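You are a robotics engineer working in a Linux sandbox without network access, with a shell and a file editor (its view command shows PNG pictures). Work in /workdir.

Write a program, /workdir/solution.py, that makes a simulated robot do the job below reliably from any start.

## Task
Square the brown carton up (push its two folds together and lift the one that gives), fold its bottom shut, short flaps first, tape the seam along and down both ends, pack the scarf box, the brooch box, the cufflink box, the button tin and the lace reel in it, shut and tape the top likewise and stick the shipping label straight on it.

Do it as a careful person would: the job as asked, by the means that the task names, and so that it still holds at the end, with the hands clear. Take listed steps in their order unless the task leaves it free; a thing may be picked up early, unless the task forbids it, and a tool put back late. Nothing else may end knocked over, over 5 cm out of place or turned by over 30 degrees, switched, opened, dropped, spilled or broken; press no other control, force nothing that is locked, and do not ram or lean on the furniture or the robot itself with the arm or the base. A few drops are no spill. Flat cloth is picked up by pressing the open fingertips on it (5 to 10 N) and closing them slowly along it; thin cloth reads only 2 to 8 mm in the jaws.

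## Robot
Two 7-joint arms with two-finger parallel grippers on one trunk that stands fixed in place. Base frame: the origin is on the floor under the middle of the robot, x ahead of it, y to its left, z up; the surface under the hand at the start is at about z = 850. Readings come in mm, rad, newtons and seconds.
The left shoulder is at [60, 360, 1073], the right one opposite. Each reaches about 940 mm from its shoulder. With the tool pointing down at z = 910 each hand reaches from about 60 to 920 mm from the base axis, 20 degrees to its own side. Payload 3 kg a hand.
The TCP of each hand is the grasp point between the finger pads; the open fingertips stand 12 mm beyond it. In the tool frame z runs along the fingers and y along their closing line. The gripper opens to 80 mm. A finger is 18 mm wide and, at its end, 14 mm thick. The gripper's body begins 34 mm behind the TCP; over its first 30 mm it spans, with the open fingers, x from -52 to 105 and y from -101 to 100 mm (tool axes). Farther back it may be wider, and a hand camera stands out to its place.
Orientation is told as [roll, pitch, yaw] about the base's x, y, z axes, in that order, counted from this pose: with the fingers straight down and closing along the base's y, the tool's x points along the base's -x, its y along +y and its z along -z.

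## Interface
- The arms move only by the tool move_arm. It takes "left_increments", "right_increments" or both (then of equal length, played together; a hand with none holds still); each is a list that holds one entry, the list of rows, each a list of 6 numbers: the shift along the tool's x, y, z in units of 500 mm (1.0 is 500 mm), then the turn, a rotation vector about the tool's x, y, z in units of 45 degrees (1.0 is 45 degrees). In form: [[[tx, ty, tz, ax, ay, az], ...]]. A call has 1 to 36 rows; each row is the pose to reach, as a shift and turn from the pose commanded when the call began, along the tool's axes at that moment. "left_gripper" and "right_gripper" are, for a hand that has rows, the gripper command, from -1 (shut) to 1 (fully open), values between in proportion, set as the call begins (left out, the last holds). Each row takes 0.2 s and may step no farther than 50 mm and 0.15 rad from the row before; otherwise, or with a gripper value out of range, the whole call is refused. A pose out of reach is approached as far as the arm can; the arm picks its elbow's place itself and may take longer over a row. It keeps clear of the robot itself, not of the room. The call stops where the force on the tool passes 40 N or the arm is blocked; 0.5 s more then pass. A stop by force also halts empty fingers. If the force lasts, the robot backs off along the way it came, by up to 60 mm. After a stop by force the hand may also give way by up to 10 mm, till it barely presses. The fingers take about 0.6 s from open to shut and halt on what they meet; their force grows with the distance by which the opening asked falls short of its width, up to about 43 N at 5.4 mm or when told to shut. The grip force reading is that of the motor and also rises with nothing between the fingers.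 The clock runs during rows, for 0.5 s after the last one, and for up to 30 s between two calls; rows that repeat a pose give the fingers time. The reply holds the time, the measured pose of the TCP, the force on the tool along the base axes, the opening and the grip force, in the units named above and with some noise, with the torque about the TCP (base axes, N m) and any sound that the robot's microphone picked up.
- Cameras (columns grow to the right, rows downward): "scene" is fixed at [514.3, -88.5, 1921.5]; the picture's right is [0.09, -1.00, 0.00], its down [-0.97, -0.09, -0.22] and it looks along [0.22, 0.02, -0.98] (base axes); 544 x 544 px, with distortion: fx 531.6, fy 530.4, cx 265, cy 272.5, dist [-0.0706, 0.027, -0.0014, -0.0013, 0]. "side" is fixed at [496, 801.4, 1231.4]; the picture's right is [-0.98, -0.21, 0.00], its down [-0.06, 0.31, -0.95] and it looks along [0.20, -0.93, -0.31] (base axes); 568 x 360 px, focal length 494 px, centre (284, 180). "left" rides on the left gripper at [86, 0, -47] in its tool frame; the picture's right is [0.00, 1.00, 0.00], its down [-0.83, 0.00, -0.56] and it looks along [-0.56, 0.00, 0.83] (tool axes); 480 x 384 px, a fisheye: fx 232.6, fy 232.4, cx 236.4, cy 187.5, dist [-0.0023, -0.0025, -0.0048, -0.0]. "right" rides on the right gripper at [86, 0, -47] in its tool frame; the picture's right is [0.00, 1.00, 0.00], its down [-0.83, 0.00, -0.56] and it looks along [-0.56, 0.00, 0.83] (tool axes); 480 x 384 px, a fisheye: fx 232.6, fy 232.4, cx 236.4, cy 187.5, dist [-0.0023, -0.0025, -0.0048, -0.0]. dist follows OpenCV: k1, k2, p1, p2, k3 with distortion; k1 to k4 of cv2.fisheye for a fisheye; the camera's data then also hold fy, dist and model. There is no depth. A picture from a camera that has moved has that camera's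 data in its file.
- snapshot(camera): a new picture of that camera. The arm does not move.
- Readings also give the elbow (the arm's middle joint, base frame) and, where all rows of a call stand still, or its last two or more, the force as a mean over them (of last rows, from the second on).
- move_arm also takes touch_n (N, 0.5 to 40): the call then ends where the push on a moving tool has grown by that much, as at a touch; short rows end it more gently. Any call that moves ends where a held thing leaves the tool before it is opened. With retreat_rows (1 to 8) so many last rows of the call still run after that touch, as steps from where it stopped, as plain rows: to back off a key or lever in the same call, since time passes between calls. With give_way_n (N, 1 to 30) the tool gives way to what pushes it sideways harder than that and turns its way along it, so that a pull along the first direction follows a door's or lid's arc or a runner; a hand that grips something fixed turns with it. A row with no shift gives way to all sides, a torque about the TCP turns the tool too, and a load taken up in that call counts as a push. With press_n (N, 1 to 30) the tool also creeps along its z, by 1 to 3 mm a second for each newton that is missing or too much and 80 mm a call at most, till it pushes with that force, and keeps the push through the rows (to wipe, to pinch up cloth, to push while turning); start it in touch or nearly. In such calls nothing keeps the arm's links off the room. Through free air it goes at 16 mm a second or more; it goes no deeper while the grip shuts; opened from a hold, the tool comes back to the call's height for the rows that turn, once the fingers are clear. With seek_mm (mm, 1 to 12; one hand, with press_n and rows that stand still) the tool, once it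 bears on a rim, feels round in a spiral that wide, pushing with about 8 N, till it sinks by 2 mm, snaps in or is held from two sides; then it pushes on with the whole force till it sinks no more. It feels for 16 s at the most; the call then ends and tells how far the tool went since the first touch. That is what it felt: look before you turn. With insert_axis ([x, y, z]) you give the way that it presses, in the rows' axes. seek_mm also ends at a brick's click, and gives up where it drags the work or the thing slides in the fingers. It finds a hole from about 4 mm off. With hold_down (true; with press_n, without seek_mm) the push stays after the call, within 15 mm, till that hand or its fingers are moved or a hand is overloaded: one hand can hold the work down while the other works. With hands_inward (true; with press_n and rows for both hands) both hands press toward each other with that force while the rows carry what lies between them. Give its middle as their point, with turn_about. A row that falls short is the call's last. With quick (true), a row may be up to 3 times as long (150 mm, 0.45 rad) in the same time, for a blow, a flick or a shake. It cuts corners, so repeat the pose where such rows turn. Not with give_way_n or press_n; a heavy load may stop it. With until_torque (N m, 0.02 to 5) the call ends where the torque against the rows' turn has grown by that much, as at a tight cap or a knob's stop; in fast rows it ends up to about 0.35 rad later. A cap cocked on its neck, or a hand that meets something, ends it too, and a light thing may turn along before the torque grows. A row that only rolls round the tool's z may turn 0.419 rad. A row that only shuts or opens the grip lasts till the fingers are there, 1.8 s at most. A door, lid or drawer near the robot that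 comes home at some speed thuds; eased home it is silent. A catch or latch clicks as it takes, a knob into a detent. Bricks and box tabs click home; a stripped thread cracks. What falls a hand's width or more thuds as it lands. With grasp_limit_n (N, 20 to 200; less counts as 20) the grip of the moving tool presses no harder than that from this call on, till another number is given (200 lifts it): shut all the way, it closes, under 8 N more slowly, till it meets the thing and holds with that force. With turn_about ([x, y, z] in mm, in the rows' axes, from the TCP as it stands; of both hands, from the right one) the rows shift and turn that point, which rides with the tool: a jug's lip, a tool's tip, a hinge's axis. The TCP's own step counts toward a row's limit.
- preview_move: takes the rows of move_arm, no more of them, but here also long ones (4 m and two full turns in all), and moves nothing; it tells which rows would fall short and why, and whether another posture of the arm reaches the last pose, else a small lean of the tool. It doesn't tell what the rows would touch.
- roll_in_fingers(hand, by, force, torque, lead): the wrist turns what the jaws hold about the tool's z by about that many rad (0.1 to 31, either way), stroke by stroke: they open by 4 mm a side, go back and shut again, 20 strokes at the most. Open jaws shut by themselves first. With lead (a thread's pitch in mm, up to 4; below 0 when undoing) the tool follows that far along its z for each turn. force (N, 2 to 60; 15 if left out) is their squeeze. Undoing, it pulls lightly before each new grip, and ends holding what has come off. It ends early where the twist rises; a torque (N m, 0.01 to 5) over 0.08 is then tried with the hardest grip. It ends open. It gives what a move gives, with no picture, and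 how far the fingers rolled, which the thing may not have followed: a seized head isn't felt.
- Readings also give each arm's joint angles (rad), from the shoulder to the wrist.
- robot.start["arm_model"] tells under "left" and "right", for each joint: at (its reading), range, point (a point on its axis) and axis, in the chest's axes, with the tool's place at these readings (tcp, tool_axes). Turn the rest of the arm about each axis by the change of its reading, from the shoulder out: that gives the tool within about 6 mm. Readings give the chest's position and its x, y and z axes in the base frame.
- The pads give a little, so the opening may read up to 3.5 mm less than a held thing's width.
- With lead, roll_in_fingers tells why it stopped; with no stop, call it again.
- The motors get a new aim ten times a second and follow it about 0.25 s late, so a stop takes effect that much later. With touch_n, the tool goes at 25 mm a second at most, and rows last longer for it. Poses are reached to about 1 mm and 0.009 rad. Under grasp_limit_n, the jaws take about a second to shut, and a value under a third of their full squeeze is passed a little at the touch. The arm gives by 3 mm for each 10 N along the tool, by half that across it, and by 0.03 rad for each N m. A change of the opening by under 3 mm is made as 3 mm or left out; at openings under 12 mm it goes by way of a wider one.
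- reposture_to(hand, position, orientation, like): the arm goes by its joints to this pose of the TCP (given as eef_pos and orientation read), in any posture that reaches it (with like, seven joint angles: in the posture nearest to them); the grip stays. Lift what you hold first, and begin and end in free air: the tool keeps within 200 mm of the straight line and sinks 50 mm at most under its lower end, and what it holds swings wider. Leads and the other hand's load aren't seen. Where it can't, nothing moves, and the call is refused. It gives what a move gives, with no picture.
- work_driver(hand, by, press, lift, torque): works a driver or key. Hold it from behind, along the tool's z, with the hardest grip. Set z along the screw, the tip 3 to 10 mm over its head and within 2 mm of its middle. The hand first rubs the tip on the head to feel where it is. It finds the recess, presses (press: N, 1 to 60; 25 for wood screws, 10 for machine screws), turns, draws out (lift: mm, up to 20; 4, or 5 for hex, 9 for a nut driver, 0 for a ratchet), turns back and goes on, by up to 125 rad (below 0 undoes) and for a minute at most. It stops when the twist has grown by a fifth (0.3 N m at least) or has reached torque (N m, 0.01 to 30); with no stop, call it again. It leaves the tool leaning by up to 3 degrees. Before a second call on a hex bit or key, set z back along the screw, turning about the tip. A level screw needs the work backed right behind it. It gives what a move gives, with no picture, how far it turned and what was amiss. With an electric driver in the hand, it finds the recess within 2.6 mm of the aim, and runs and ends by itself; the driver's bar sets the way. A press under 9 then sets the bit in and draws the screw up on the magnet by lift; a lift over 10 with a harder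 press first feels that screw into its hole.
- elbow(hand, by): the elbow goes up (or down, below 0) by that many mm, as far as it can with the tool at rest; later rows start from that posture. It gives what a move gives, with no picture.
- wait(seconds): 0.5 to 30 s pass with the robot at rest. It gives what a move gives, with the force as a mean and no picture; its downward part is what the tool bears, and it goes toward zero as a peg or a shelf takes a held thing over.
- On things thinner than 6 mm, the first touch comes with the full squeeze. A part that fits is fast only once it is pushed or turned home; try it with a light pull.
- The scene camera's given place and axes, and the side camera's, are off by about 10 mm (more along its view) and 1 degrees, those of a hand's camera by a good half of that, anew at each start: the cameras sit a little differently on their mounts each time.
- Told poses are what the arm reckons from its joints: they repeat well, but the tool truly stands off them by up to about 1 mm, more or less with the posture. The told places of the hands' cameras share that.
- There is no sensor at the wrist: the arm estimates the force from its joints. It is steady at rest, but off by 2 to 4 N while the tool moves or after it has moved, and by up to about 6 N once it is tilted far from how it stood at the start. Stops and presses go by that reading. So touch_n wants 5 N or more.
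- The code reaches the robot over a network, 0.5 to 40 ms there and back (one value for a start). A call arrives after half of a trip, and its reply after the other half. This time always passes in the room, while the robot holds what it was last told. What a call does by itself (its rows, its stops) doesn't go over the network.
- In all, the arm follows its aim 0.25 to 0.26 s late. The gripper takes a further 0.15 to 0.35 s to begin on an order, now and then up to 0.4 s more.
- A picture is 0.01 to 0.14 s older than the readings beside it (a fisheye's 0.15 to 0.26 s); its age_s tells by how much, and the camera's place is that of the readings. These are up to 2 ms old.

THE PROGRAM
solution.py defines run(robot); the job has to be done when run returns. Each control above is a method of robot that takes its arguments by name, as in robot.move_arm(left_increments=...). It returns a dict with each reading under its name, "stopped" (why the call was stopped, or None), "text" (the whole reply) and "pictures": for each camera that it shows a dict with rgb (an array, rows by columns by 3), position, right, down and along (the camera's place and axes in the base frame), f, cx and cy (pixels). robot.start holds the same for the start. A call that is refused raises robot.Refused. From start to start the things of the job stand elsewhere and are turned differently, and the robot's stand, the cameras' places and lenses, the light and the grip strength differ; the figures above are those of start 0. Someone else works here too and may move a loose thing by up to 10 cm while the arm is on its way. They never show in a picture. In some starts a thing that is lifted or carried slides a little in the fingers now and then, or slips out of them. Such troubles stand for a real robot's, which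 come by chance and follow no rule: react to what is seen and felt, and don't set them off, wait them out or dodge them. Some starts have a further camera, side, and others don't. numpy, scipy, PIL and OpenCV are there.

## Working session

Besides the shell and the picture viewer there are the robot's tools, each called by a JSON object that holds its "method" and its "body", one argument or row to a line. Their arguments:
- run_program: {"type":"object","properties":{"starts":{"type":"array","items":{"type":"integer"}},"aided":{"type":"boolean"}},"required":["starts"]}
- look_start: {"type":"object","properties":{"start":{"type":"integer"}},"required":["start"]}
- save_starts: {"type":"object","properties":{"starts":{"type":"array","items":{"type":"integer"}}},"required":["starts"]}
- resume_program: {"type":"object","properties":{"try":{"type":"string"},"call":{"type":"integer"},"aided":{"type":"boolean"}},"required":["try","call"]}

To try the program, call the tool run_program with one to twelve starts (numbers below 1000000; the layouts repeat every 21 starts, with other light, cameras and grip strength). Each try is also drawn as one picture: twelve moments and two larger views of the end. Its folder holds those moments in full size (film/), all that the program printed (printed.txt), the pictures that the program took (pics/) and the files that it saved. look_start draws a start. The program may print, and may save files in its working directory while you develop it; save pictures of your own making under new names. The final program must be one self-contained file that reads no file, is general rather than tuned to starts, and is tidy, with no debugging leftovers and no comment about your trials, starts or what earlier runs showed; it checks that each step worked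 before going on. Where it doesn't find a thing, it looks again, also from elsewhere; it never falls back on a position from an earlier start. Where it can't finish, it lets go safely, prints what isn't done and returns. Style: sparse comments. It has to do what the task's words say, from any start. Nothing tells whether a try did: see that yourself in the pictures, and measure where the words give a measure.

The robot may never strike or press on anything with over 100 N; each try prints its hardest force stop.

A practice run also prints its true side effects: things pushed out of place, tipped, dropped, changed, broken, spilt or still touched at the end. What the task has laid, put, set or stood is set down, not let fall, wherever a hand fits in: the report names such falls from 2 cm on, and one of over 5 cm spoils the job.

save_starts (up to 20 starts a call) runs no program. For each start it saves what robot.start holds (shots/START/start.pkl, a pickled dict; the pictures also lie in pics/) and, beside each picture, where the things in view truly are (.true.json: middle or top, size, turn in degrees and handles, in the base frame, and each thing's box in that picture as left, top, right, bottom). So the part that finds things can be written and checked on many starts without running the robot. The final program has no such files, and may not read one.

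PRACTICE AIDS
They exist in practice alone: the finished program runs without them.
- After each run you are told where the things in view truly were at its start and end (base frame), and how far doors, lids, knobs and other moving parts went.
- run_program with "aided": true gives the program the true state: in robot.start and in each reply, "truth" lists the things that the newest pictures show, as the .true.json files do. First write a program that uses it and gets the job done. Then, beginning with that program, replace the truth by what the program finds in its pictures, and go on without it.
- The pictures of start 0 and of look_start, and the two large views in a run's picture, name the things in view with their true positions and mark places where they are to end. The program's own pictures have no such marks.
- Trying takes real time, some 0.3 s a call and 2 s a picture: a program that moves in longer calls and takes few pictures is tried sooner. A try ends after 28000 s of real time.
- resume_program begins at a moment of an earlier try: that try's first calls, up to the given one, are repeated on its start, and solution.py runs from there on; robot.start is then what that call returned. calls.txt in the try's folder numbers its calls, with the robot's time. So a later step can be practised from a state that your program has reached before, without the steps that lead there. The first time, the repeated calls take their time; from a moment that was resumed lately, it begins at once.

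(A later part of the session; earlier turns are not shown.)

{"method": "run_program", "body": {
  "starts": [22,23,27,37,24,25],
  "aided": true
}}

```text
start 22: the program ran to its end; ended at 90 s after 47 calls; force stops 1, the hardest at 73 N; side effects: none; picture: runs/073_start22/film.png
truly, at the start (base frame, mm): scarf box middle [646.0, 304.0, 872.0], turned 36.0 degrees; brown carton inside top [692.0, -73.0, 928.0], turned -106.0 degrees; brooch box middle [657.0, 207.0, 871.0], turned 36.0 degrees; cufflink box middle [735.0, 263.0, 873.0], turned 36.0 degrees; button tin middle [706.0, 140.0, 873.0], turned 36.0 degrees; lace reel middle [784.0, 197.0, 873.0], turned 36.0 degrees; shipping label middle [871.0, -429.0, 925.0], turned -84.0 degrees; brown carton back bottom flap middle [608.0, -204.0, 861.0], turned to 0.0 degrees (shut 90.0, open 0.0); brown carton right bottom flap middle [602.0, -239.0, 854.0], turned to -0.0 degrees (shut 90.0, open 0.0); brown carton back wall middle [693.0, -229.0, 861.0], turned to 178.0 degrees (shut 90.0, open 0.0); brown carton right wall middle [683.0, -263.0, 854.0], turned to 2.0 degrees (shut 90.0, open 0.0); order board middle [696.0, 235.0, 854.0], turned 36.0 degrees; brown carton front bottom flap middle [650.0, -60.0, 852.0], turned to 0.0 degrees (shut 90.0, open 0.0); brown carton left bottom flap middle [664.0, -28.0, 858.0], turned to 0.0 degrees (shut 90.0, open 0.0); brown carton right top flap middle [765.0, -287.0, 854.0], turned to -0.0 degrees (shut 90.0, open 0.0); brown carton back top flap middle [779.0, -254.0, 861.0], turned to 0.0 degrees (shut 90.0, open 0.0)
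truly, at the end (base frame, mm): brown carton middle [702.0, -88.0, 852.0], turned -91.0 degrees; scarf box middle [646.0, 304.0, 872.0], turned 36.0 degrees; brown carton inside top [658.0, -87.0, 928.0], turned -91.0 degrees; brooch box middle [657.0, 207.0, 871.0], turned 36.0 degrees; cufflink box middle [735.0, 263.0, 873.0], turned 36.0 degrees; button tin middle [706.0, 140.0, 873.0], turned 36.0 degrees; lace reel middle [784.0, 197.0, 873.0], turned 36.0 degrees; shipping label middle [871.0, -429.0, 925.0], turned -84.0 degrees; brown carton back bottom flap middle [610.0, -236.0, 861.0], turned to 0.0 degrees (shut 90.0, open 0.0); brown carton right bottom flap middle [613.0, -272.0, 854.0], turned to -0.0 degrees (shut 90.0, open 0.0); brown carton back wall middle [699.0, -238.0, 861.0], turned to 178.0 degrees (shut 90.0, open 0.0); brown carton front bottom flap middle [613.0, -87.0, 852.0], turned to 0.0 degrees (shut 90.0, open 0.0); brown carton right wall middle [698.0, -274.0, 854.0], turned to 2.0 degrees (shut 90.0, open 0.0); brown carton left bottom flap middle [618.0, -52.0, 858.0], turned to 0.0 degrees (shut 90.0, open 0.0); brown carton left wall middle [703.0, -53.0, 858.0], turned to 2.0 degrees (shut 90.0, open 0.0); brown carton right top flap middle [783.0, -275.0, 854.0], turned to 0.0 degrees (shut 90.0, open 0.0)
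truly, parts that move: brown carton back bottom flap turns from 90 (shut) to 0 (open) degrees: 0 at the start, 0 to 0 on the way, 0 at the end; brown carton right bottom flap turns from 90 (shut) to 0 (open) degrees: -0 at the start, -0 to -0 on the way, -0 at the end; brown carton back wall turns from 90 (shut) to 0 (open) degrees: 178 at the start, 178 to 178 on the way, 178 at the end; brown carton right wall turns from 90 (shut) to 0 (open) degrees: 2 at the start, 2 to 2 on the way, 2 at the end; brown carton front bottom flap turns from 90 (shut) to 0 (open) degrees: 0 at the start, 0 to 0 on the way, 0 at the end; brown carton left bottom flap turns from 90 (shut) to 0 (open) degrees: 0 at the start, 0 to 0 on the way, 0 at the end; brown carton right top flap turns from 90 (shut) to 0 (open) degrees: -0 at the start, -0 to -0 on the way, 0 at the end; brown carton back top flap turns from 90 (shut) to 0 (open) degrees: 0 at the start, 0 to 0 on the way, 0 at the end

start 23: the program ran to its end; ended at 297 s after 144 calls; force stops 0; side effects: pc carton back bottom is still touched; pc gun is still touched; picture: runs/073_start23/film.png
truly, at the start (base frame, mm): brown carton middle [715.0, -14.0, 852.0], turned -95.0 degrees; scarf box middle [686.0, 278.0, 872.0], turned 83.0 degrees; brown carton inside top [671.0, -11.0, 928.0], turned -95.0 degrees; brooch box middle [764.0, 220.0, 871.0], turned 83.0 degrees; cufflink box middle [776.0, 315.0, 873.0], turned 83.0 degrees; button tin middle [847.0, 210.0, 873.0], turned 83.0 degrees; lace reel middle [858.0, 305.0, 873.0], turned 83.0 degrees; shipping label middle [984.0, -318.0, 925.0], turned -89.0 degrees; brown carton back bottom flap middle [615.0, -157.0, 861.0],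 turned to 0.0 degrees (shut 90.0, open 0.0); brown carton right bottom flap middle [616.0, -192.0, 854.0], turned to -0.0 degrees (shut 90.0, open 0.0); brown carton back wall middle [703.0, -164.0, 861.0], turned to 178.0 degrees (shut 90.0, open 0.0); brown carton right wall middle [701.0, -199.0, 854.0], turned to 2.0 degrees (shut 90.0, open 0.0); brown carton front bottom flap middle [627.0, -7.0, 852.0], turned to 0.0 degrees (shut 90.0, open 0.0); brown carton left bottom flap middle [633.0, 27.0, 858.0], turned to 0.0 degrees (shut 90.0, open 0.0); brown carton back top flap middle [792.0, -171.0, 861.0], turned to 0.0 degrees (shut 90.0, open 0.0); order board middle [770.0, 268.0, 854.0], turned 83.0 degrees
truly, at the end (base frame, mm): brown carton middle [689.0, -115.0, 976.0], turned -7.0 degrees; scarf box middle [686.0, 278.0, 872.0], turned 83.0 degrees; brown carton inside top [699.0, -39.0, 1021.0], turned -7.0 degrees; brooch box middle [764.0, 220.0, 871.0], turned 83.0 degrees; cufflink box middle [776.0, 315.0, 873.0], turned 83.0 degrees; button tin middle [847.0, 210.0, 873.0], turned 83.0 degrees; lace reel middle [858.0, 305.0, 873.0], turned 83.0 degrees; shipping label middle [984.0, -318.0, 925.0], turned -89.0 degrees; brown carton back bottom flap middle [705.0, -1.0, 1027.0], turned to 90.3 degrees (shut 90.0, open 0.0); brown carton back wall middle [710.0, 37.0, 976.0], turned to 90.7 degrees (shut 90.0, open 0.0); red tape gun middle [478.0, -9.0, 1140.0], turned -8.0 degrees; brown carton left bottom flap middle [627.0, -30.0, 1023.0], turned to 90.0 degrees (shut 90.0, open 0.0); brown carton right bottom flap middle [773.0, -48.0, 1023.0], turned to 90.0 degrees (shut 90.0, open 0.0); brown carton front bottom flap middle [694.0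, -77.0, 1027.0], turned to 90.3 degrees (shut 90.0, open 0.0); brown carton left wall middle [589.0, -24.0, 976.0], turned to 89.3 degrees (shut 90.0, open 0.0); brown carton right wall middle [811.0, -53.0, 976.0], turned to 89.3 degrees (shut 90.0, open 0.0)
truly, parts that move: brown carton back bottom flap turns from 90 (shut) to 0 (open) degrees: 0 at the start, -67.7 to 90.3 on the way, 90.3 at the end; brown carton right bottom flap turns from 90 (shut) to 0 (open) degrees: -0 at the start, -0 to 119.4 on the way, 90 at the end; brown carton back wall turns from 90 (shut) to 0 (open) degrees: 178 at the start, 45 to 178 on the way, 90.7 at the end; brown carton right wall turns from 90 (shut) to 0 (open) degrees: 2 at the start, 2 to 135 on the way, 89.3 at the end; brown carton front bottom flap turns from 90 (shut) to 0 (open) degrees: 0 at the start, -68 to 90.3 on the way, 90.3 at the end; brown carton left bottom flap turns from 90 (shut) to 0 (open) degrees: 0 at the start, -0.2 to 111.4 on the way, 90 at the end; brown carton back top flap turns from 90 (shut) to 0 (open) degrees: 0 at the start, -0.4 to 2.7 on the way, 0.9 at the end; brown carton right top flap turns from 90 (shut) to 0 (open) degrees: -0 at the start, -0 to -0 on the way, -0 at the end

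start 27: the program ran to its end; ended at 809 s after 385 calls; force stops 0; side effects: none; picture: runs/073_start27/film.png
truly, at the start (base frame, mm): scarf box middle [711.0, 286.0, 872.0], turned 16.0 degrees; brown carton inside top [681.0, -95.0, 928.0], turned -83.0 degrees; brooch box middle [687.0, 191.0, 871.0], turned 16.0 degrees; cufflink box middle [780.0, 217.0, 873.0], turned 16.0 degrees; button tin middle [710.0, 111.0, 873.0], turned 16.0 degrees; lace reel middle [802.0, 137.0, 873.0], turned 16.0 degrees; shipping label middle [874.0, -425.0, 925.0], turned -91.0 degrees; brown carton back bottom flap middle [656.0, -249.0, 861.0], turned to 0.0 degrees (shut 90.0, open 0.0); brown carton right bottom flap middle [664.0, -283.0, 854.0], turned to -0.0 degrees (shut 90.0, open 0.0); brown carton front bottom flap middle [637.0, -100.0, 852.0], turned to 0.0 degrees (shut 90.0, open 0.0); order board middle [734.0, 204.0, 854.0], turned 16.0 degrees; brown carton left bottom flap middle [636.0, -65.0, 858.0], turned to 0.0 degrees (shut 90.0, open 0.0); brown carton back wall middle [744.0, -238.0, 861.0], turned to 178.0 degrees (shut 90.0, open 0.0); brown carton right wall middle [749.0, -273.0, 854.0], turned to 2.0 degrees (shut 90.0, open 0.0); skein middle [680.0, 460.0, 867.0], turned 110.0 degrees
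truly, at the end (base frame, mm): brown carton middle [652.0, -150.0, 902.0], turned 169.0 degrees; scarf box middle [661.0, -88.0, 868.0], turned 80.0 degrees; brown carton inside top [666.0, -75.0, 858.0], turned 169.0 degrees; brooch box middle [657.0, -117.0, 895.0], turned 80.0 degrees; cufflink box middle [667.0, -61.0, 897.0], turned 80.0 degrees; button tin middle [657.0, -117.0, 923.0], turned 55.0 degrees; lace reel middle [667.0, -62.0, 927.0], turned 45.0 degrees; shipping label middle [653.0, -103.0, 955.0], turned -100.0 degrees; brown carton front top flap middle [659.0, -113.0, 953.0], turned to 90.2 degrees (shut 90.0, open 0.0); brown carton right top flap middle [594.0, -60.0, 949.0], turned to 89.9 degrees (shut 90.0, open 0.0); brown carton back top flap middle [673.0, -37.0, 953.0], turned to 90.2 degrees (shut 90.0, open 0.0); brown carton left top flap middle [738.0, -89.0, 949.0], turned to 89.9 degrees (shut 90.0, open 0.0); brown carton right wall middle [556.0, -53.0, 903.0], turned to 89.5 degrees (shut 90.0, open 0.0); brown carton left wall middle [776.0, -96.0, 903.0], turned to 89.5 degrees (shut 90.0, open 0.0); brown carton front bottom flap middle [659.0, -113.0, 852.0], turned to 89.8 degrees (shut 90.0, open 0.0); brown carton back wall middle [680.0, 1.0, 903.0], turned to 90.5 degrees (shut 90.0, open 0.0)
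truly, parts that move: brown carton back bottom flap turns from 90 (shut) to 0 (open) degrees: 0 at the start, -68.3 to 90.3 on the way, 89.8 at the end; brown carton right bottom flap turns from 90 (shut) to 0 (open) degrees: -0 at the start, -0 to 123.9 on the way, 89.7 at the end; brown carton front bottom flap turns from 90 (shut) to 0 (open) degrees: 0 at the start, -67.9 to 90.3 on the way, 89.8 at the end; brown carton left bottom flap turns from 90 (shut) to 0 (open) degrees: 0 at the start, -1.1 to 114.1 on the way, 89.7 at the end; brown carton back wall turns from 90 (shut) to 0 (open) degrees: 178 at the start, 45 to 178 on the way, 90.5 at the end; brown carton right wall turns from 90 (shut) to 0 (open) degrees: 2 at the start, 2 to 135 on the way, 89.5 at the end; brown carton left wall turns from 90 (shut) to 0 (open) degrees: 2 at the start, 2 to 135 on the way, 89.5 at the end; brown carton left top flap turns from 90 (shut) to 0 (open) degrees: 0 at the start, 0 to 117.4 on the way, 89.9 at the end

start 37: the program ran to its end; ended at 816 s after 387 calls; force stops 0; side effects: none; picture: runs/073_start37/film.png
truly, at the start (base frame, mm): scarf box middle [614.0, 380.0, 872.0], turned 85.0 degrees; brown carton inside top [631.0, 61.0, 928.0], turned -94.0 degrees; brooch box middle [695.0, 325.0, 871.0], turned 85.0 degrees; cufflink box middle [703.0, 421.0, 873.0], turned 85.0 degrees; button tin middle [778.0, 318.0, 873.0], turned 85.0 degrees; lace reel middle [786.0, 414.0, 873.0], turned 85.0 degrees; shipping label middle [861.0, -273.0, 925.0], turned -87.0 degrees; brown carton back bottom flap middle [576.0, -86.0, 861.0], turned to 0.0 degrees (shut 90.0, open 0.0); brown carton right bottom flap middle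 [577.0, -121.0, 854.0], turned to -0.0 degrees (shut 90.0, open 0.0); brown carton front bottom flap middle [587.0, 64.0, 852.0], turned to 0.0 degrees (shut 90.0, open 0.0); brown carton back wall middle [665.0, -92.0, 861.0], turned to 178.0 degrees (shut 90.0, open 0.0); brown carton left bottom flap middle [593.0, 99.0, 858.0], turned to 0.0 degrees (shut 90.0, open 0.0); brown carton right wall middle [662.0, -127.0, 854.0], turned to 2.0 degrees (shut 90.0, open 0.0); brown carton left wall middle [678.0, 93.0, 858.0], turned to 2.0 degrees (shut 90.0, open 0.0); order board middle [699.0, 373.0, 854.0], turned 85.0 degrees; brown carton back top flap middle [753.0, -98.0, 861.0], turned to 0.0 degrees (shut 90.0, open 0.0)
truly, at the end (base frame, mm): brown carton middle [660.0, -116.0, 902.0], turned 170.0 degrees; scarf box middle [673.0, -58.0, 868.0], turned 80.0 degrees; brown carton inside top [673.0, -40.0, 858.0], turned 170.0 degrees; brooch box middle [667.0, -86.0, 895.0], turned -100.0 degrees; cufflink box middle [677.0, -30.0, 897.0], turned 170.0 degrees; button tin middle [667.0, -86.0, 923.0], turned 126.0 degrees; lace reel middle [675.0, -32.0, 927.0], turned 115.0 degrees; shipping label middle [664.0, -70.0, 955.0], turned -100.0 degrees; brown carton front top flap middle [667.0, -78.0, 953.0], turned to 90.2 degrees (shut 90.0, open 0.0); brown carton right top flap middle [600.0, -27.0, 949.0], turned to 89.9 degrees (shut 90.0, open 0.0); brown carton back top flap middle [678.0, -2.0, 953.0], turned to 90.2 degrees (shut 90.0, open 0.0); brown carton left top flap middle [745.0, -53.0, 949.0], turned to 89.9 degrees (shut 90.0, open 0.0); brown carton right wall middle [562.0, -20.0, 903.0], turned to 89.2 degrees (shut 90.0, open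 0.0); brown carton back wall middle [685.0, 36.0, 903.0], turned to 90.8 degrees (shut 90.0, open 0.0); brown carton front bottom flap middle [667.0, -78.0, 852.0], turned to 89.8 degrees (shut 90.0, open 0.0); brown carton left wall middle [783.0, -59.0, 903.0], turned to 89.2 degrees (shut 90.0, open 0.0)
truly, parts that move: brown carton back bottom flap turns from 90 (shut) to 0 (open) degrees: 0 at the start, -68.5 to 90.3 on the way, 89.8 at the end; brown carton right bottom flap turns from 90 (shut) to 0 (open) degrees: -0 at the start, -0 to 126.3 on the way, 89.7 at the end; brown carton front bottom flap turns from 90 (shut) to 0 (open) degrees: 0 at the start, -68.3 to 90.3 on the way, 89.8 at the end; brown carton back wall turns from 90 (shut) to 0 (open) degrees: 178 at the start, 45 to 178 on the way, 90.8 at the end; brown carton left bottom flap turns from 90 (shut) to 0 (open) degrees: 0 at the start, -0.5 to 115.9 on the way, 89.7 at the end; brown carton right wall turns from 90 (shut) to 0 (open) degrees: 2 at the start, 2 to 135 on the way, 89.2 at the end; brown carton left wall turns from 90 (shut) to 0 (open) degrees: 2 at the start, 2 to 135 on the way, 89.2 at the end; brown carton back top flap turns from 90 (shut) to 0 (open) degrees: 0 at the start, -80.9 to 90.3 on the way, 90.2 at the end

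start 24: the program ran to its end; ended at 796 s after 375 calls; force stops 0; side effects: none; picture: runs/073_start24/film.png
truly, at the start (base frame, mm): brown carton middle [681.0, -115.0, 852.0], turned -95.0 degrees; scarf box middle [782.0, 151.0, 872.0], turned -132.0 degrees; brown carton inside top [637.0, -112.0, 928.0], turned -95.0 degrees; brooch box middle [751.0, 243.0, 871.0], turned -132.0 degrees; cufflink box middle [686.0, 172.0, 873.0], turned -132.0 degrees; button tin middle [689.0, 299.0, 873.0], turned -132.0 degrees; lace reel middle [625.0, 227.0, 873.0], turned -132.0 degrees; shipping label middle [938.0, -438.0, 925.0], turned -97.0 degrees; brown carton back wall middle [670.0, -264.0, 861.0], turned to 178.0 degrees (shut 90.0, open 0.0); brown carton back bottom flap middle [581.0, -257.0, 861.0], turned to 0.0 degrees (shut 90.0, open 0.0); brown carton back top flap middle [758.0, -272.0, 861.0], turned to 0.0 degrees (shut 90.0, open 0.0); brown carton front bottom flap middle [593.0, -108.0, 852.0], turned to 0.0 degrees (shut 90.0, open 0.0); brown carton left wall middle [684.0, -80.0, 858.0], turned to 2.0 degrees (shut 90.0, open 0.0); brown carton left bottom flap middle [600.0, -73.0, 858.0], turned to 0.0 degrees (shut 90.0, open 0.0); brown carton front top flap middle [770.0, -122.0, 852.0], turned to 0.0 degrees (shut 90.0, open 0.0); brown carton left top flap middle [769.0, -87.0, 858.0], turned to 0.0 degrees (shut 90.0, open 0.0)
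truly, at the end (base frame, mm): brown carton middle [655.0, -153.0, 902.0], turned 169.0 degrees; scarf box middle [665.0, -96.0, 868.0], turned -101.0 degrees; brown carton inside top [669.0, -78.0, 858.0], turned 169.0 degrees; brooch box middle [661.0, -125.0, 895.0], turned -101.0 degrees; cufflink box middle [672.0, -69.0, 897.0], turned -10.0 degrees; button tin middle [662.0, -124.0, 923.0], turned -92.0 degrees; lace reel middle [672.0, -69.0, 927.0], turned -101.0 degrees; shipping label middle [655.0, -105.0, 955.0], turned -100.0 degrees; brown carton front top flap middle [662.0, -116.0, 953.0], turned to 90.1 degrees (shut 90.0, open 0.0); brown carton right top flap middle [596.0, -64.0, 949.0], turned to 89.9 degrees (shut 90.0, open 0.0); brown carton back top flap middle [675.0, -40.0, 953.0], turned to 90.2 degrees (shut 90.0, open 0.0); brown carton left top flap middle [741.0, -92.0, 949.0], turned to 89.9 degrees (shut 90.0, open 0.0); brown carton right wall middle [559.0, -57.0, 903.0], turned to 89.3 degrees (shut 90.0, open 0.0); brown carton back wall middle [682.0, -2.0, 903.0], turned to 90.7 degrees (shut 90.0, open 0.0); brown carton front bottom flap middle [662.0, -116.0, 852.0], turned to 89.9 degrees (shut 90.0, open 0.0); brown carton left wall middle [778.0, -98.0, 903.0], turned to 89.3 degrees (shut 90.0, open 0.0)
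truly, parts that move: brown carton back wall turns from 90 (shut) to 0 (open) degrees: 178 at the start, 45 to 178 on the way, 90.7 at the end; brown carton back bottom flap turns from 90 (shut) to 0 (open) degrees: 0 at the start, -68.3 to 90.3 on the way, 89.8 at the end; brown carton back top flap turns from 90 (shut) to 0 (open) degrees: 0 at the start, -82.9 to 90.3 on the way, 90.2 at the end; brown carton front bottom flap turns from 90 (shut) to 0 (open) degrees: 0 at the start, -68.4 to 90.3 on the way, 89.9 at the end; brown carton left wall turns from 90 (shut) to 0 (open) degrees: 2 at the start, 2 to 135 on the way, 89.3 at the end; brown carton left bottom flap turns from 90 (shut) to 0 (open) degrees: 0 at the start, -0.7 to 115.8 on the way, 89.7 at the end; brown carton front top flap turns from 90 (shut) to 0 (open) degrees: 0 at the start, -104.4 to 90.1 on the way, 90.1 at the end; brown carton left top flap turns from 90 (shut) to 0 (open) degrees: 0 at the start, -0.3 to 118 on the way, 89.9 at the end

start 25: the program ran to its end; ended at 90 s after 47 calls; force stops 1, the hardest at 89 N; side effects: none; picture: runs/073_start25/film.png
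truly, at the start (base frame, mm): brown carton middle [692.0, -41.0, 852.0], turned -63.0 degrees; scarf box middle [742.0, 366.0, 872.0], turned -17.0 degrees; brown carton inside top [652.0, -61.0, 928.0], turned -63.0 degrees; brooch box middle [671.0, 300.0, 871.0], turned -17.0 degrees; cufflink box middle [763.0, 271.0, 873.0], turned -17.0 degrees; button tin middle [646.0, 221.0, 873.0], turned -17.0 degrees; lace reel middle [738.0, 192.0, 873.0], turned -17.0 degrees; shipping label middle [880.0, -378.0, 925.0], turned -90.0 degrees; brown carton back bottom flap middle [680.0, -215.0, 861.0], turned to 0.0 degrees (shut 90.0, open 0.0); brown carton right bottom flap middle [700.0, -244.0, 854.0], turned to -0.0 degrees (shut 90.0, open 0.0); order board middle [717.0, 285.0, 854.0], turned -17.0 degrees; brown carton front bottom flap middle [613.0, -81.0, 852.0], turned to 0.0 degrees (shut 90.0, open 0.0); brown carton back wall middle [760.0, -175.0, 861.0], turned to 178.0 degrees (shut 90.0, open 0.0); brown carton left bottom flap middle [601.0, -48.0, 858.0], turned to 0.0 degrees (shut 90.0, open 0.0); skein middle [680.0, 510.0, 867.0], turned 110.0 degrees; brown carton left wall middle [676.0, -10.0, 858.0], turned to 2.0 degrees (shut 90.0, open 0.0)
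truly, at the end (base frame, mm): brown carton middle [698.0, -25.0, 852.0], turned -88.0 degrees; scarf box middle [742.0, 366.0, 872.0], turned -17.0 degrees; brown carton inside top [654.0, -27.0, 928.0], turned -88.0 degrees; brooch box middle [671.0, 300.0, 871.0], turned -17.0 degrees; cufflink box middle [763.0, 271.0, 873.0], turned -17.0 degrees; button tin middle [646.0, 221.0, 873.0], turned -17.0 degrees; lace reel middle [738.0, 192.0, 873.0], turned -17.0 degrees; shipping label middle [880.0, -378.0, 925.0], turned -90.0 degrees; brown carton back bottom flap middle [614.0, -138.0, 959.0], turned to 0.0 degrees (shut 90.0, open 0.0); brown carton right bottom flap middle [621.0, -194.0, 904.0], turned to -0.0 degrees (shut 90.0, open 0.0); brown carton back wall middle [703.0, -134.0, 959.0], turned to 136.5 degrees (shut 90.0, open 0.0); brown carton right wall middle [705.0, -191.0, 904.0], turned to 43.5 degrees (shut 90.0, open 0.0); brown carton front bottom flap middle [610.0, -29.0, 852.0], turned to 0.0 degrees (shut 90.0, open 0.0); brown carton left bottom flap middle [611.0, 28.0, 907.0], turned to 0.0 degrees (shut 90.0, open 0.0); brown carton back top flap middle [792.0, -130.0, 959.0], turned to 0.0 degrees (shut 90.0, open 0.0); brown carton right top flap middle [790.0, -187.0, 904.0], turned to -0.0 degrees (shut 90.0, open 0.0)
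truly, parts that move: brown carton back bottom flap turns from 90 (shut) to 0 (open) degrees: 0 at the start, 0 to 0 on the way, 0 at the end; brown carton right bottom flap turns from 90 (shut) to 0 (open) degrees: -0 at the start, -0 to -0 on the way, -0 at the end; brown carton front bottom flap turns from 90 (shut) to 0 (open) degrees: 0 at the start, 0 to 0 on the way, 0 at the end; brown carton back wall turns from 90 (shut) to 0 (open) degrees: 178 at the start, 79 to 178 on the way, 136.5 at the end; brown carton left bottom flap turns from 90 (shut) to 0 (open) degrees: 0 at the start, 0 to 0 on the way, 0 at the end; brown carton left wall turns from 90 (shut) to 0 (open) degrees: 2 at the start, 2 to 101 on the way, 43.5 at the end; brown carton back top flap turns from 90 (shut) to 0 (open) degrees: 0 at the start, 0 to 0 on the way, 0 at the end; brown carton left top flap turns from 90 (shut) to 0 (open) degrees: 0 at the start, 0 to 0 on the way, 0 at the end
```

```bash
cd /workdir; for s in 22 25; do echo == $s; grep -v '^SEEN p5\|^SEEN p10' runs/073_start$s/log.txt | tail -22 | cut -c1-330; done
```

```text
== 22
SEEN p11 flat [708.4 -85.1 -95.1] err [-0.9 -0.7 -0.1] score 0.47 cpu 0.5
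#26 40s slide_flat:684 |r [700 -185 884] F[-1 0 1] w80.1 :: W2 b[- -0 - 0] t[- -0 0 0] at [702 -161 856] -95 v[100 -9 0]
#27 41s slide_flat:685 |r [700 -185 874] F[1 -2 2] w80.1 // stopped in row 4 (right hand): the force on the tool changed by as much as was asked; the commanded pose now lies on the row's lin :: W2 b[- -0 - 0] t[- -0 0 0] at [702 -161 856] -95 v[100 -9 0]
#28 42s slide_flat:688 |r [701 -184 875] F[2 -1 5] w80.1 :: W2 b[- -0 - 0] t[- -0 0 0] at [701 -160 856] -92 v[100 -3 0]
#29 44s slide_flat:689 |r [700 -184 932] F[1 0 0] w80.1 :: W2 b[- -0 - 0] t[- -0 0 0] at [701 -160 856] -92 v[100 -3 0]
#30 45s open_carton:1264 |r [642 -180 1090] F[2 1 0] w80.1 :: W2 b[0 -0 0 0] at [701 -160 856] -92 v[100 -3 1]
SEEN p12 flat [702.1 -83.7 -91.2] err [-1.3 -0.9 -0.2] score 0.48 cpu 0.6
#32 51s square_up:701 |l [704 48 931] F[1 0 2] w0.0 g31 |r [696 -367 930] F[-2 0 1] w0.0 g30 :: W2 b[0 -0 - -] t[0 -0 - 0] at [701 -160 856] -92 v[100 -3 1]
#33 53s square_up:702 |l [704 43 864] F[-1 0 1] w0.0 |r [697 -364 868] F[1 0 0] w0.0 :: W2 b[0 -0 0 -] t[0 -0 - -] at [701 -160 856] -92 v[100 -3 0]
#34 56s square_up:703 |l [706 39 864] F[-2 15 3] w0.0 |r [697 -352 868] F[0 -15 -1] w0.0 :: W2 b[0 -0 - -] t[0 -0 0 -] at [701 -155 856] -91 v[100 -2 0]
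#35 60s square_up:704 |r [697 -339 912] F[1 2 0] w0.0 :: W2 b[0 -0 - -] t[0 0 - 0] at [701 -163 856] -91 v[100 -2 0]
#36 68s square_up:708 |l [706 84 873] F[0 -1 2] w0.0 |r [701 -179 999] F[1 0 0] w0.0 :: W2 b[0 - - 0] t[0 - - 0] at [701 -163 856] -91 v[100 -2 0]
#37 70s square_up:708 |l [705 88 873] F[-2 0 1] w0.0 |r [700 -168 997] F[1 -2 -2] w0.0 :: W2 b[0 - - 0] t[0 - - 0] at [701 -163 856] -91 v[100 -2 0]
#38 74s square_up:709 |l [704 37 865] F[0 0 1] w0.0 |r [698 -281 983] F[2 0 1] w0.0 :: W2 b[0 -0 0 -] t[0 0 - -] at [700 -163 856] -91 v[100 -2 0]
#39 79s square_up:710 |l [705 87 1131] F[-1 0 2] w0.0 |r [696 -376 1138] F[1 -2 0] w0.0 :: W2 b[0 -0 - -] t[0 0 - -] at [701 -163 856] -91 v[100 -2 0]
SEEN p13 tube [703.7 -86.8 -91.2] 5 score 0.33 err [-1.3  1.5  0. ] 3 cpu 1.1
#41 82s stand_up:718 |l [584 88 1161] F[-1 1 2] w76.2 :: W2 b[- -0 - 0] t[- 0 - 0] at [701 -163 856] -91 v[100 -2 0]
#42 86s stand_up:719 reposture_to |l [520 -232 1088] F[2 2 3] w76.2 q[1.6 0.6 -0.6 1.7 -1.6 1. 0.7] :: W2 b[0 -0 0 0] t[- 0 - -] at [700 -163 856] -91 v[100 -2 0]
#43 89s stand_up:720 |l [537 -232 868] F[0 2 2] w76.2 // stopped in row 12 (left hand): the force on the tool passed its limit at 73 N (the readings are from after the stop); the commande :: W2 b[0 -0 0 0] t[- 0 - -] at [700 -163 856] -91 v[100 -2 0]
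FAILED ['main:1456', 'open_carton:1268', 'stand_up:720', 'go:177', 'move:171'] stopped in row 12 (left hand): the force on the tool passed its limit at 73 N (the readings are from after the stop); the commanded pose is now the measured one
[ 1.5  1.  -0.6  1.5 -1.6  1.   1. ] [-0.1  0.3 -0.   1.6  0.4  1.4  1.4]
#47 90s run:1519 wait :: W2 b[0 -0 0 0] t[- 0 - -] at [700 -163 856] -91 v[100 -2 0]
== 25
SEEN p11 flat [697.2 -29.9 -81.8] err [-0.1  0.2  0.2] score 0.44 cpu 0.6
#26 40s slide_flat:684 |r [711 -129 884] F[1 1 0] w79.9 :: W2 b[0 -0 0 0] t[- - 0 0] at [708 -104 856] -82 v[99 14 0]
#27 42s slide_flat:685 |r [711 -129 875] F[0 0 1] w79.9 // stopped in row 5 (right hand): the force on the tool changed by as much as was asked; the commanded pose now lies on the row's lin :: W2 b[0 -0 0 0] t[- - 0 0] at [708 -104 856] -82 v[99 14 0]
#28 44s slide_flat:688 |r [701 -124 875] F[2 0 4] w79.9 :: W2 b[0 -0 0 0] t[- - 0 0] at [703 -100 856] -88 v[100 4 0]
#29 45s slide_flat:689 |r [699 -124 932] F[0 0 -1] w79.9 :: W2 b[0 -0 0 0] t[- - 0 0] at [703 -100 856] -88 v[100 4 0]
#30 47s open_carton:1264 |r [642 -119 1090] F[1 2 0] w79.9 :: W2 b[0 -0 0 0] t[0 - - -] at [703 -100 856] -88 v[100 3 0]
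SEEN p12 flat [700.5 -25.2 -87.8] err [ 0.2 -0.5  0.2] score 0.45 cpu 0.6
#32 51s square_up:701 |l [695 106 932] F[2 -1 2] w0.0 g24 |r [712 -310 928] F[0 0 1] w0.0 g24 :: W2 b[0 -0 0 0] t[0 - - 0] at [703 -100 856] -88 v[100 3 0]
#33 53s square_up:702 |l [696 102 864] F[2 -2 2] w0.0 |r [712 -305 866] F[1 -1 0] w0.0 :: W2 b[0 -0 0 -] t[0 - 0 0] at [703 -100 856] -88 v[100 3 1]
#34 56s square_up:703 |l [697 98 864] F[1 15 0] w0.0 |r [712 -294 867] F[0 -15 0] w0.0 :: W2 b[0 -0 0 -] t[0 - 0 0] at [703 -97 856] -88 v[100 4 1]
#35 60s square_up:704 |l [697 96 864] F[1 12 -1] w0.0 |r [712 -286 914] F[0 -10 0] w0.0 :: W20 b[0 -0 0 -] t[0 - 0 0] at [703 -94 880] -88 v[100 4 0]
#36 68s square_up:708 |l [695 148 874] F[-1 10 2] w0.0 |r [706 -125 1009] F[1 -6 17] w0.0 :: W97 b[0 -0 - 0] t[0 - - 0] at [698 -9 928] -88 v[100 4 0]
#37 70s square_up:708 |l [695 154 872] F[0 12 0] w0.0 |r [706 -114 1008] F[0 -9 16] w0.0 :: W101 b[0 -0 - 0] t[0 - - 0] at [698 -4 927] -88 v[100 4 0]
#38 74s square_up:709 |l [697 100 865] F[1 6 2] w0.0 |r [709 -225 986] F[0 -5 4] w0.0 :: W59 b[0 -0 0 -] t[0 - 0 0] at [701 -61 918] -88 v[100 4 0]
#39 79s square_up:710 |l [694 145 1131] F[1 0 1] w0.0 |r [712 -317 1138] F[0 1 -1] w0.0 :: W44 b[0 -0 - 0] t[0 - - 0] at [701 -79 905] -87 v[100 4 0]
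SEEN p13 tube [704.7 -27.3 -86.6] 38 score 0.32 err [2.4 6.1 1. ] -6 cpu 1.0
#41 82s stand_up:718 |l [574 146 1160] F[2 -1 2] w76.2 :: W44 b[0 -0 - 0] t[- -0 - 0] at [701 -80 905] -87 v[100 4 0]
#42 86s stand_up:719 reposture_to |l [532 -157 1167] F[3 2 -1] w76.2 q[1.7 0.3 -0.7 1.9 -1.7 1. 0.6] :: W44 b[0 -0 0 0] t[- -0 - 0] at [701 -80 905] -88 v[100 4 0]
#43 89s stand_up:720 |l [587 -153 946] F[3 0 0] w76.2 // stopped in row 13 (left hand): the force on the tool passed its limit at 89 N (the readings are from after the stop); the commande :: W44 b[0 -0 0 0] t[- -0 0 0] at [701 -80 905] -88 v[100 4 0]
FAILED ['main:1456', 'open_carton:1268', 'stand_up:720', 'go:177', 'move:171'] stopped in row 13 (left hand): the force on the tool passed its limit at 89 N (the readings are from after the stop); the commanded pose is now the measured one
[ 1.5  0.8 -0.6  1.7 -1.7  0.9  1. ] [ 0.   0.3 -0.1  1.5  0.4  1.4  1.4]
#47 90s run:1519 wait :: W44 b[0 -0 0 0] t[- -0 - 0] at [701 -80 905] -87 v[100 4 0]
```

```bash
cd /workdir && tail -36 runs/073_start23/log.txt | cut -c1-260
```

```text
#109 223s fold_flaps:894 |r [733 -79 1046] F[-2 -4 9] w79.8 :: W90 b[90 90 87 41] t[- - 1 -] at [702 -36 978] -9
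#110 225s fold_flaps:895 |l [611 37 1083] F[1 0 -1] w3.3 |r [734 -79 1046] F[0 -2 8] w79.8 :: W90 b[90 90 88 18] t[- - 1 -] at [702 -36 978] -9
#111 227s fold_flaps:896 |l [611 37 1084] F[0 1 0] w46.3 |r [734 -78 1046] F[-1 -1 8] w79.8 :: W90 b[90 90 88 12] t[- - 2 -] at [702 -37 976] -9
#112 228s fold_flaps:897 |l [624 18 1092] F[-1 3 -2] w46.5 |r [734 -79 1045] F[0 -2 7] w79.8 :: W90 b[90 90 88 14] t[- - 2 -] at [702 -37 977] -9
#113 232s fold_flaps:898 |l [617 -24 1044] F[1 3 8] w46.4 :: W89 b[90 90 90 89] t[-0 - - -] at [701 -39 976] -7
#114 234s fold_flaps:899 |l [616 -24 1044] F[1 2 9] w46.4 |r [715 -177 1153] F[0 0 1] w79.8 :: W89 b[90 90 90 89] t[-0 - - 0] at [700 -40 977] -7
#115 236s watch:816 |l [616 -24 1044] F[0 2 8] w46.4 |r [642 -124 1209] F[1 0 0] w79.8 :: W89 t[-0 - - 0] at [700 -40 977] -7
SEEN p16 carton [703.5 -39.4  -7.2] [88 90 90 94 89] score 0.41 err [2.1 0.7 0.1] [-1.  0.  0.  4. -1.] cpu 0.2
=== 3 tape_bottom t=236.2
#117 239s take_gun:934 reposture_to |l [616 -24 1044] F[1 2 8] w46.4 q[-0.6 0.9 1.5 2. -1.6 1. 1.4] |r [662 -418 1155] F[0 2 2] w79.8 q[-0. 0.2 -0.1 1.6 0. 1.4 -0. ] :: W89 t[-0 - - 0] at [700 -40 977] -7
#118 241s take_gun:935 |l [616 -24 1044] F[0 1 7] w46.4 |r [721 -421 1041] F[-1 1 2] w79.8 :: W89 t[-0 - - -] at [700 -40 977] -7
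SEEN p17 gun [ 788.9 -425.3   -3.5] err [ 0.9 -0.2 -0.5] score 0.59 cpu 0.3
#120 243s take_gun:936 |l [616 -24 1044] F[-1 1 7] w46.4 |r [741 -438 949] F[0 1 1] w44.8 :: W89 t[-0 - - -] at [701 -40 977] -7
SEEN p18 gun [ 789.3 -425.9   -3.3] err [ 1.3 -0.8 -0.3] score 0.53 cpu 0.2
#122 244s drag_gun:927 |l [616 -24 1044] F[-1 1 6] w46.4 |r [741 -438 902] F[-1 0 2] w44.8 :: W89 t[-0 - - -] at [700 -40 977] -7
#123 246s drag_gun:928 |l [616 -24 1044] F[-1 1 7] w46.4 |r [740 -438 902] F[0 0 2] w21.6 g44 :: W89 t[-0 - - -] at [700 -40 977] -7
#124 250s drag_gun:929 |l [616 -24 1044] F[-1 1 7] w46.4 |r [694 -372 903] F[0 0 2] w21.6 :: W89 t[-0 - - -] at [700 -40 977] -7
#125 251s drag_gun:930 |l [616 -24 1044] F[-1 1 7] w46.4 |r [695 -372 904] F[-1 0 1] w44.5 :: W89 t[-0 - - -] at [700 -40 977] -7
#126 254s take_gun:939 |l [616 -24 1044] F[-1 1 6] w46.4 |r [694 -372 880] F[-1 1 4] w44.5 :: W89 t[-0 - - -] at [700 -40 977] -7
#127 256s take_gun:940 |l [616 -24 1044] F[-1 1 6] w46.4 |r [695 -372 880] F[1 0 5] w22.0 g44 :: W89 t[-0 - - -] at [700 -40 977] -7
#128 257s take_gun:941 |l [616 -24 1044] F[-1 1 6] w46.4 |r [694 -372 908] F[0 1 -4] w22.0 :: W89 t[-0 - - -] at [701 -40 977] -7
#129 266s tape_seam:989 |l [616 -24 1044] F[-1 3 7] w46.4 |r [852 -56 1259] F[2 0 -2] w22.0 :: W89 t[-0 - - -] at [700 -39 977] -7
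#130 266s tape_seam:990 |l [616 -24 1044] F[0 3 14] w46.3 :: W89 t[-0 - - -] at [701 -40 977] -7
#131 268s tape_end:972 |l [616 -24 1044] F[0 2 15] w46.3 |r [856 -58 1164] F[0 -1 -1] w22.0 :: W89 t[-0 - - -] at [700 -40 977] -7
#132 270s tape_end:973 |l [615 -25 1044] F[-2 2 15] w46.3 |r [838 -56 1164] F[3 -1 -2] w22.0 :: W89 t[-0 - - -] at [700 -40 977] -7
#133 274s tape_end:975 |l [613 -25 1044] F[-6 3 14] w46.3 |r [831 -56 1216] F[6 -2 -3] w22.0 // heard: rip, rip :: W89 t[-0 - - -] at [699 -40 978] -7
#134 277s tape_seam:992 |l [616 -25 1044] F[-1 1 15] w46.4 |r [792 -50 1229] F[6 -2 1] w21.9 // heard: rip :: W89 t[-0 - - -] at [700 -40 977] -7
#135 280s tape_seam:993 |l [616 -25 1044] F[0 1 15] w46.3 |r [687 -36 1228] F[2 0 8] w21.9 // heard: rip, rip :: W89 t[-0 - - -] at [700 -40 976] -7
#136 285s tape_seam:996 |l [702 26 1064] F[0 1 -2] w80.0 |r [687 -35 1228] F[2 1 9] w21.9 :: W89 at [700 -39 976] -7
#137 287s tape_seam:998 |l [702 26 1044] F[0 1 12] w79.8 |r [687 -36 1228] F[2 0 8] w21.9 :: W89 at [700 -39 976] -7
#138 292s tape_seam:999 |l [702 26 1044] F[1 1 12] w79.8 |r [535 -17 1224] F[4 0 11] w21.9 // heard: rip, rip, rip, rip :: W89 at [700 -39 976] -7
#139 295s tape_seam:1000 |l [702 26 1044] F[0 0 12] w79.8 |r [437 -4 1164] F[2 1 -2] w22.0 :: W89 at [700 -39 976] -7
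#140 296s tape_end:972 |l [702 26 1044] F[-1 1 11] w79.8 |r [428 -3 1152] F[2 0 -2] w22.0 // right hand out of reach, approached as far as the arm can: row 2 (row 2: joint 6 at its end (1 is at the shoulder); short by 12.0 :: W89 at [700 -39 976] -7
FAILED ['main:1456', 'tape_bottom:1285', 'tape:1278', 'tape_seam:1001', 'tape_end:972', 'roll:964', 'go:177', 'move:171'] right hand out of reach, approached as far as the arm can: row 2 (row 2: joint 6 at its end (1 is at the shoulder); short by 12.0 mm and 0
[-0.6  1.4  1.7  1.5 -1.   1.2 -0.8] [-1.1  0.8  1.9  2.8 -0.1 -0.6  1.4]
#144 297s run:1519 wait |l [702 26 1044] F[-1 1 11] w79.8 q[-0.6 1.4 1.7 1.5 -1. 1.2 -0.8] :: W89 at [700 -39 976] -7
```

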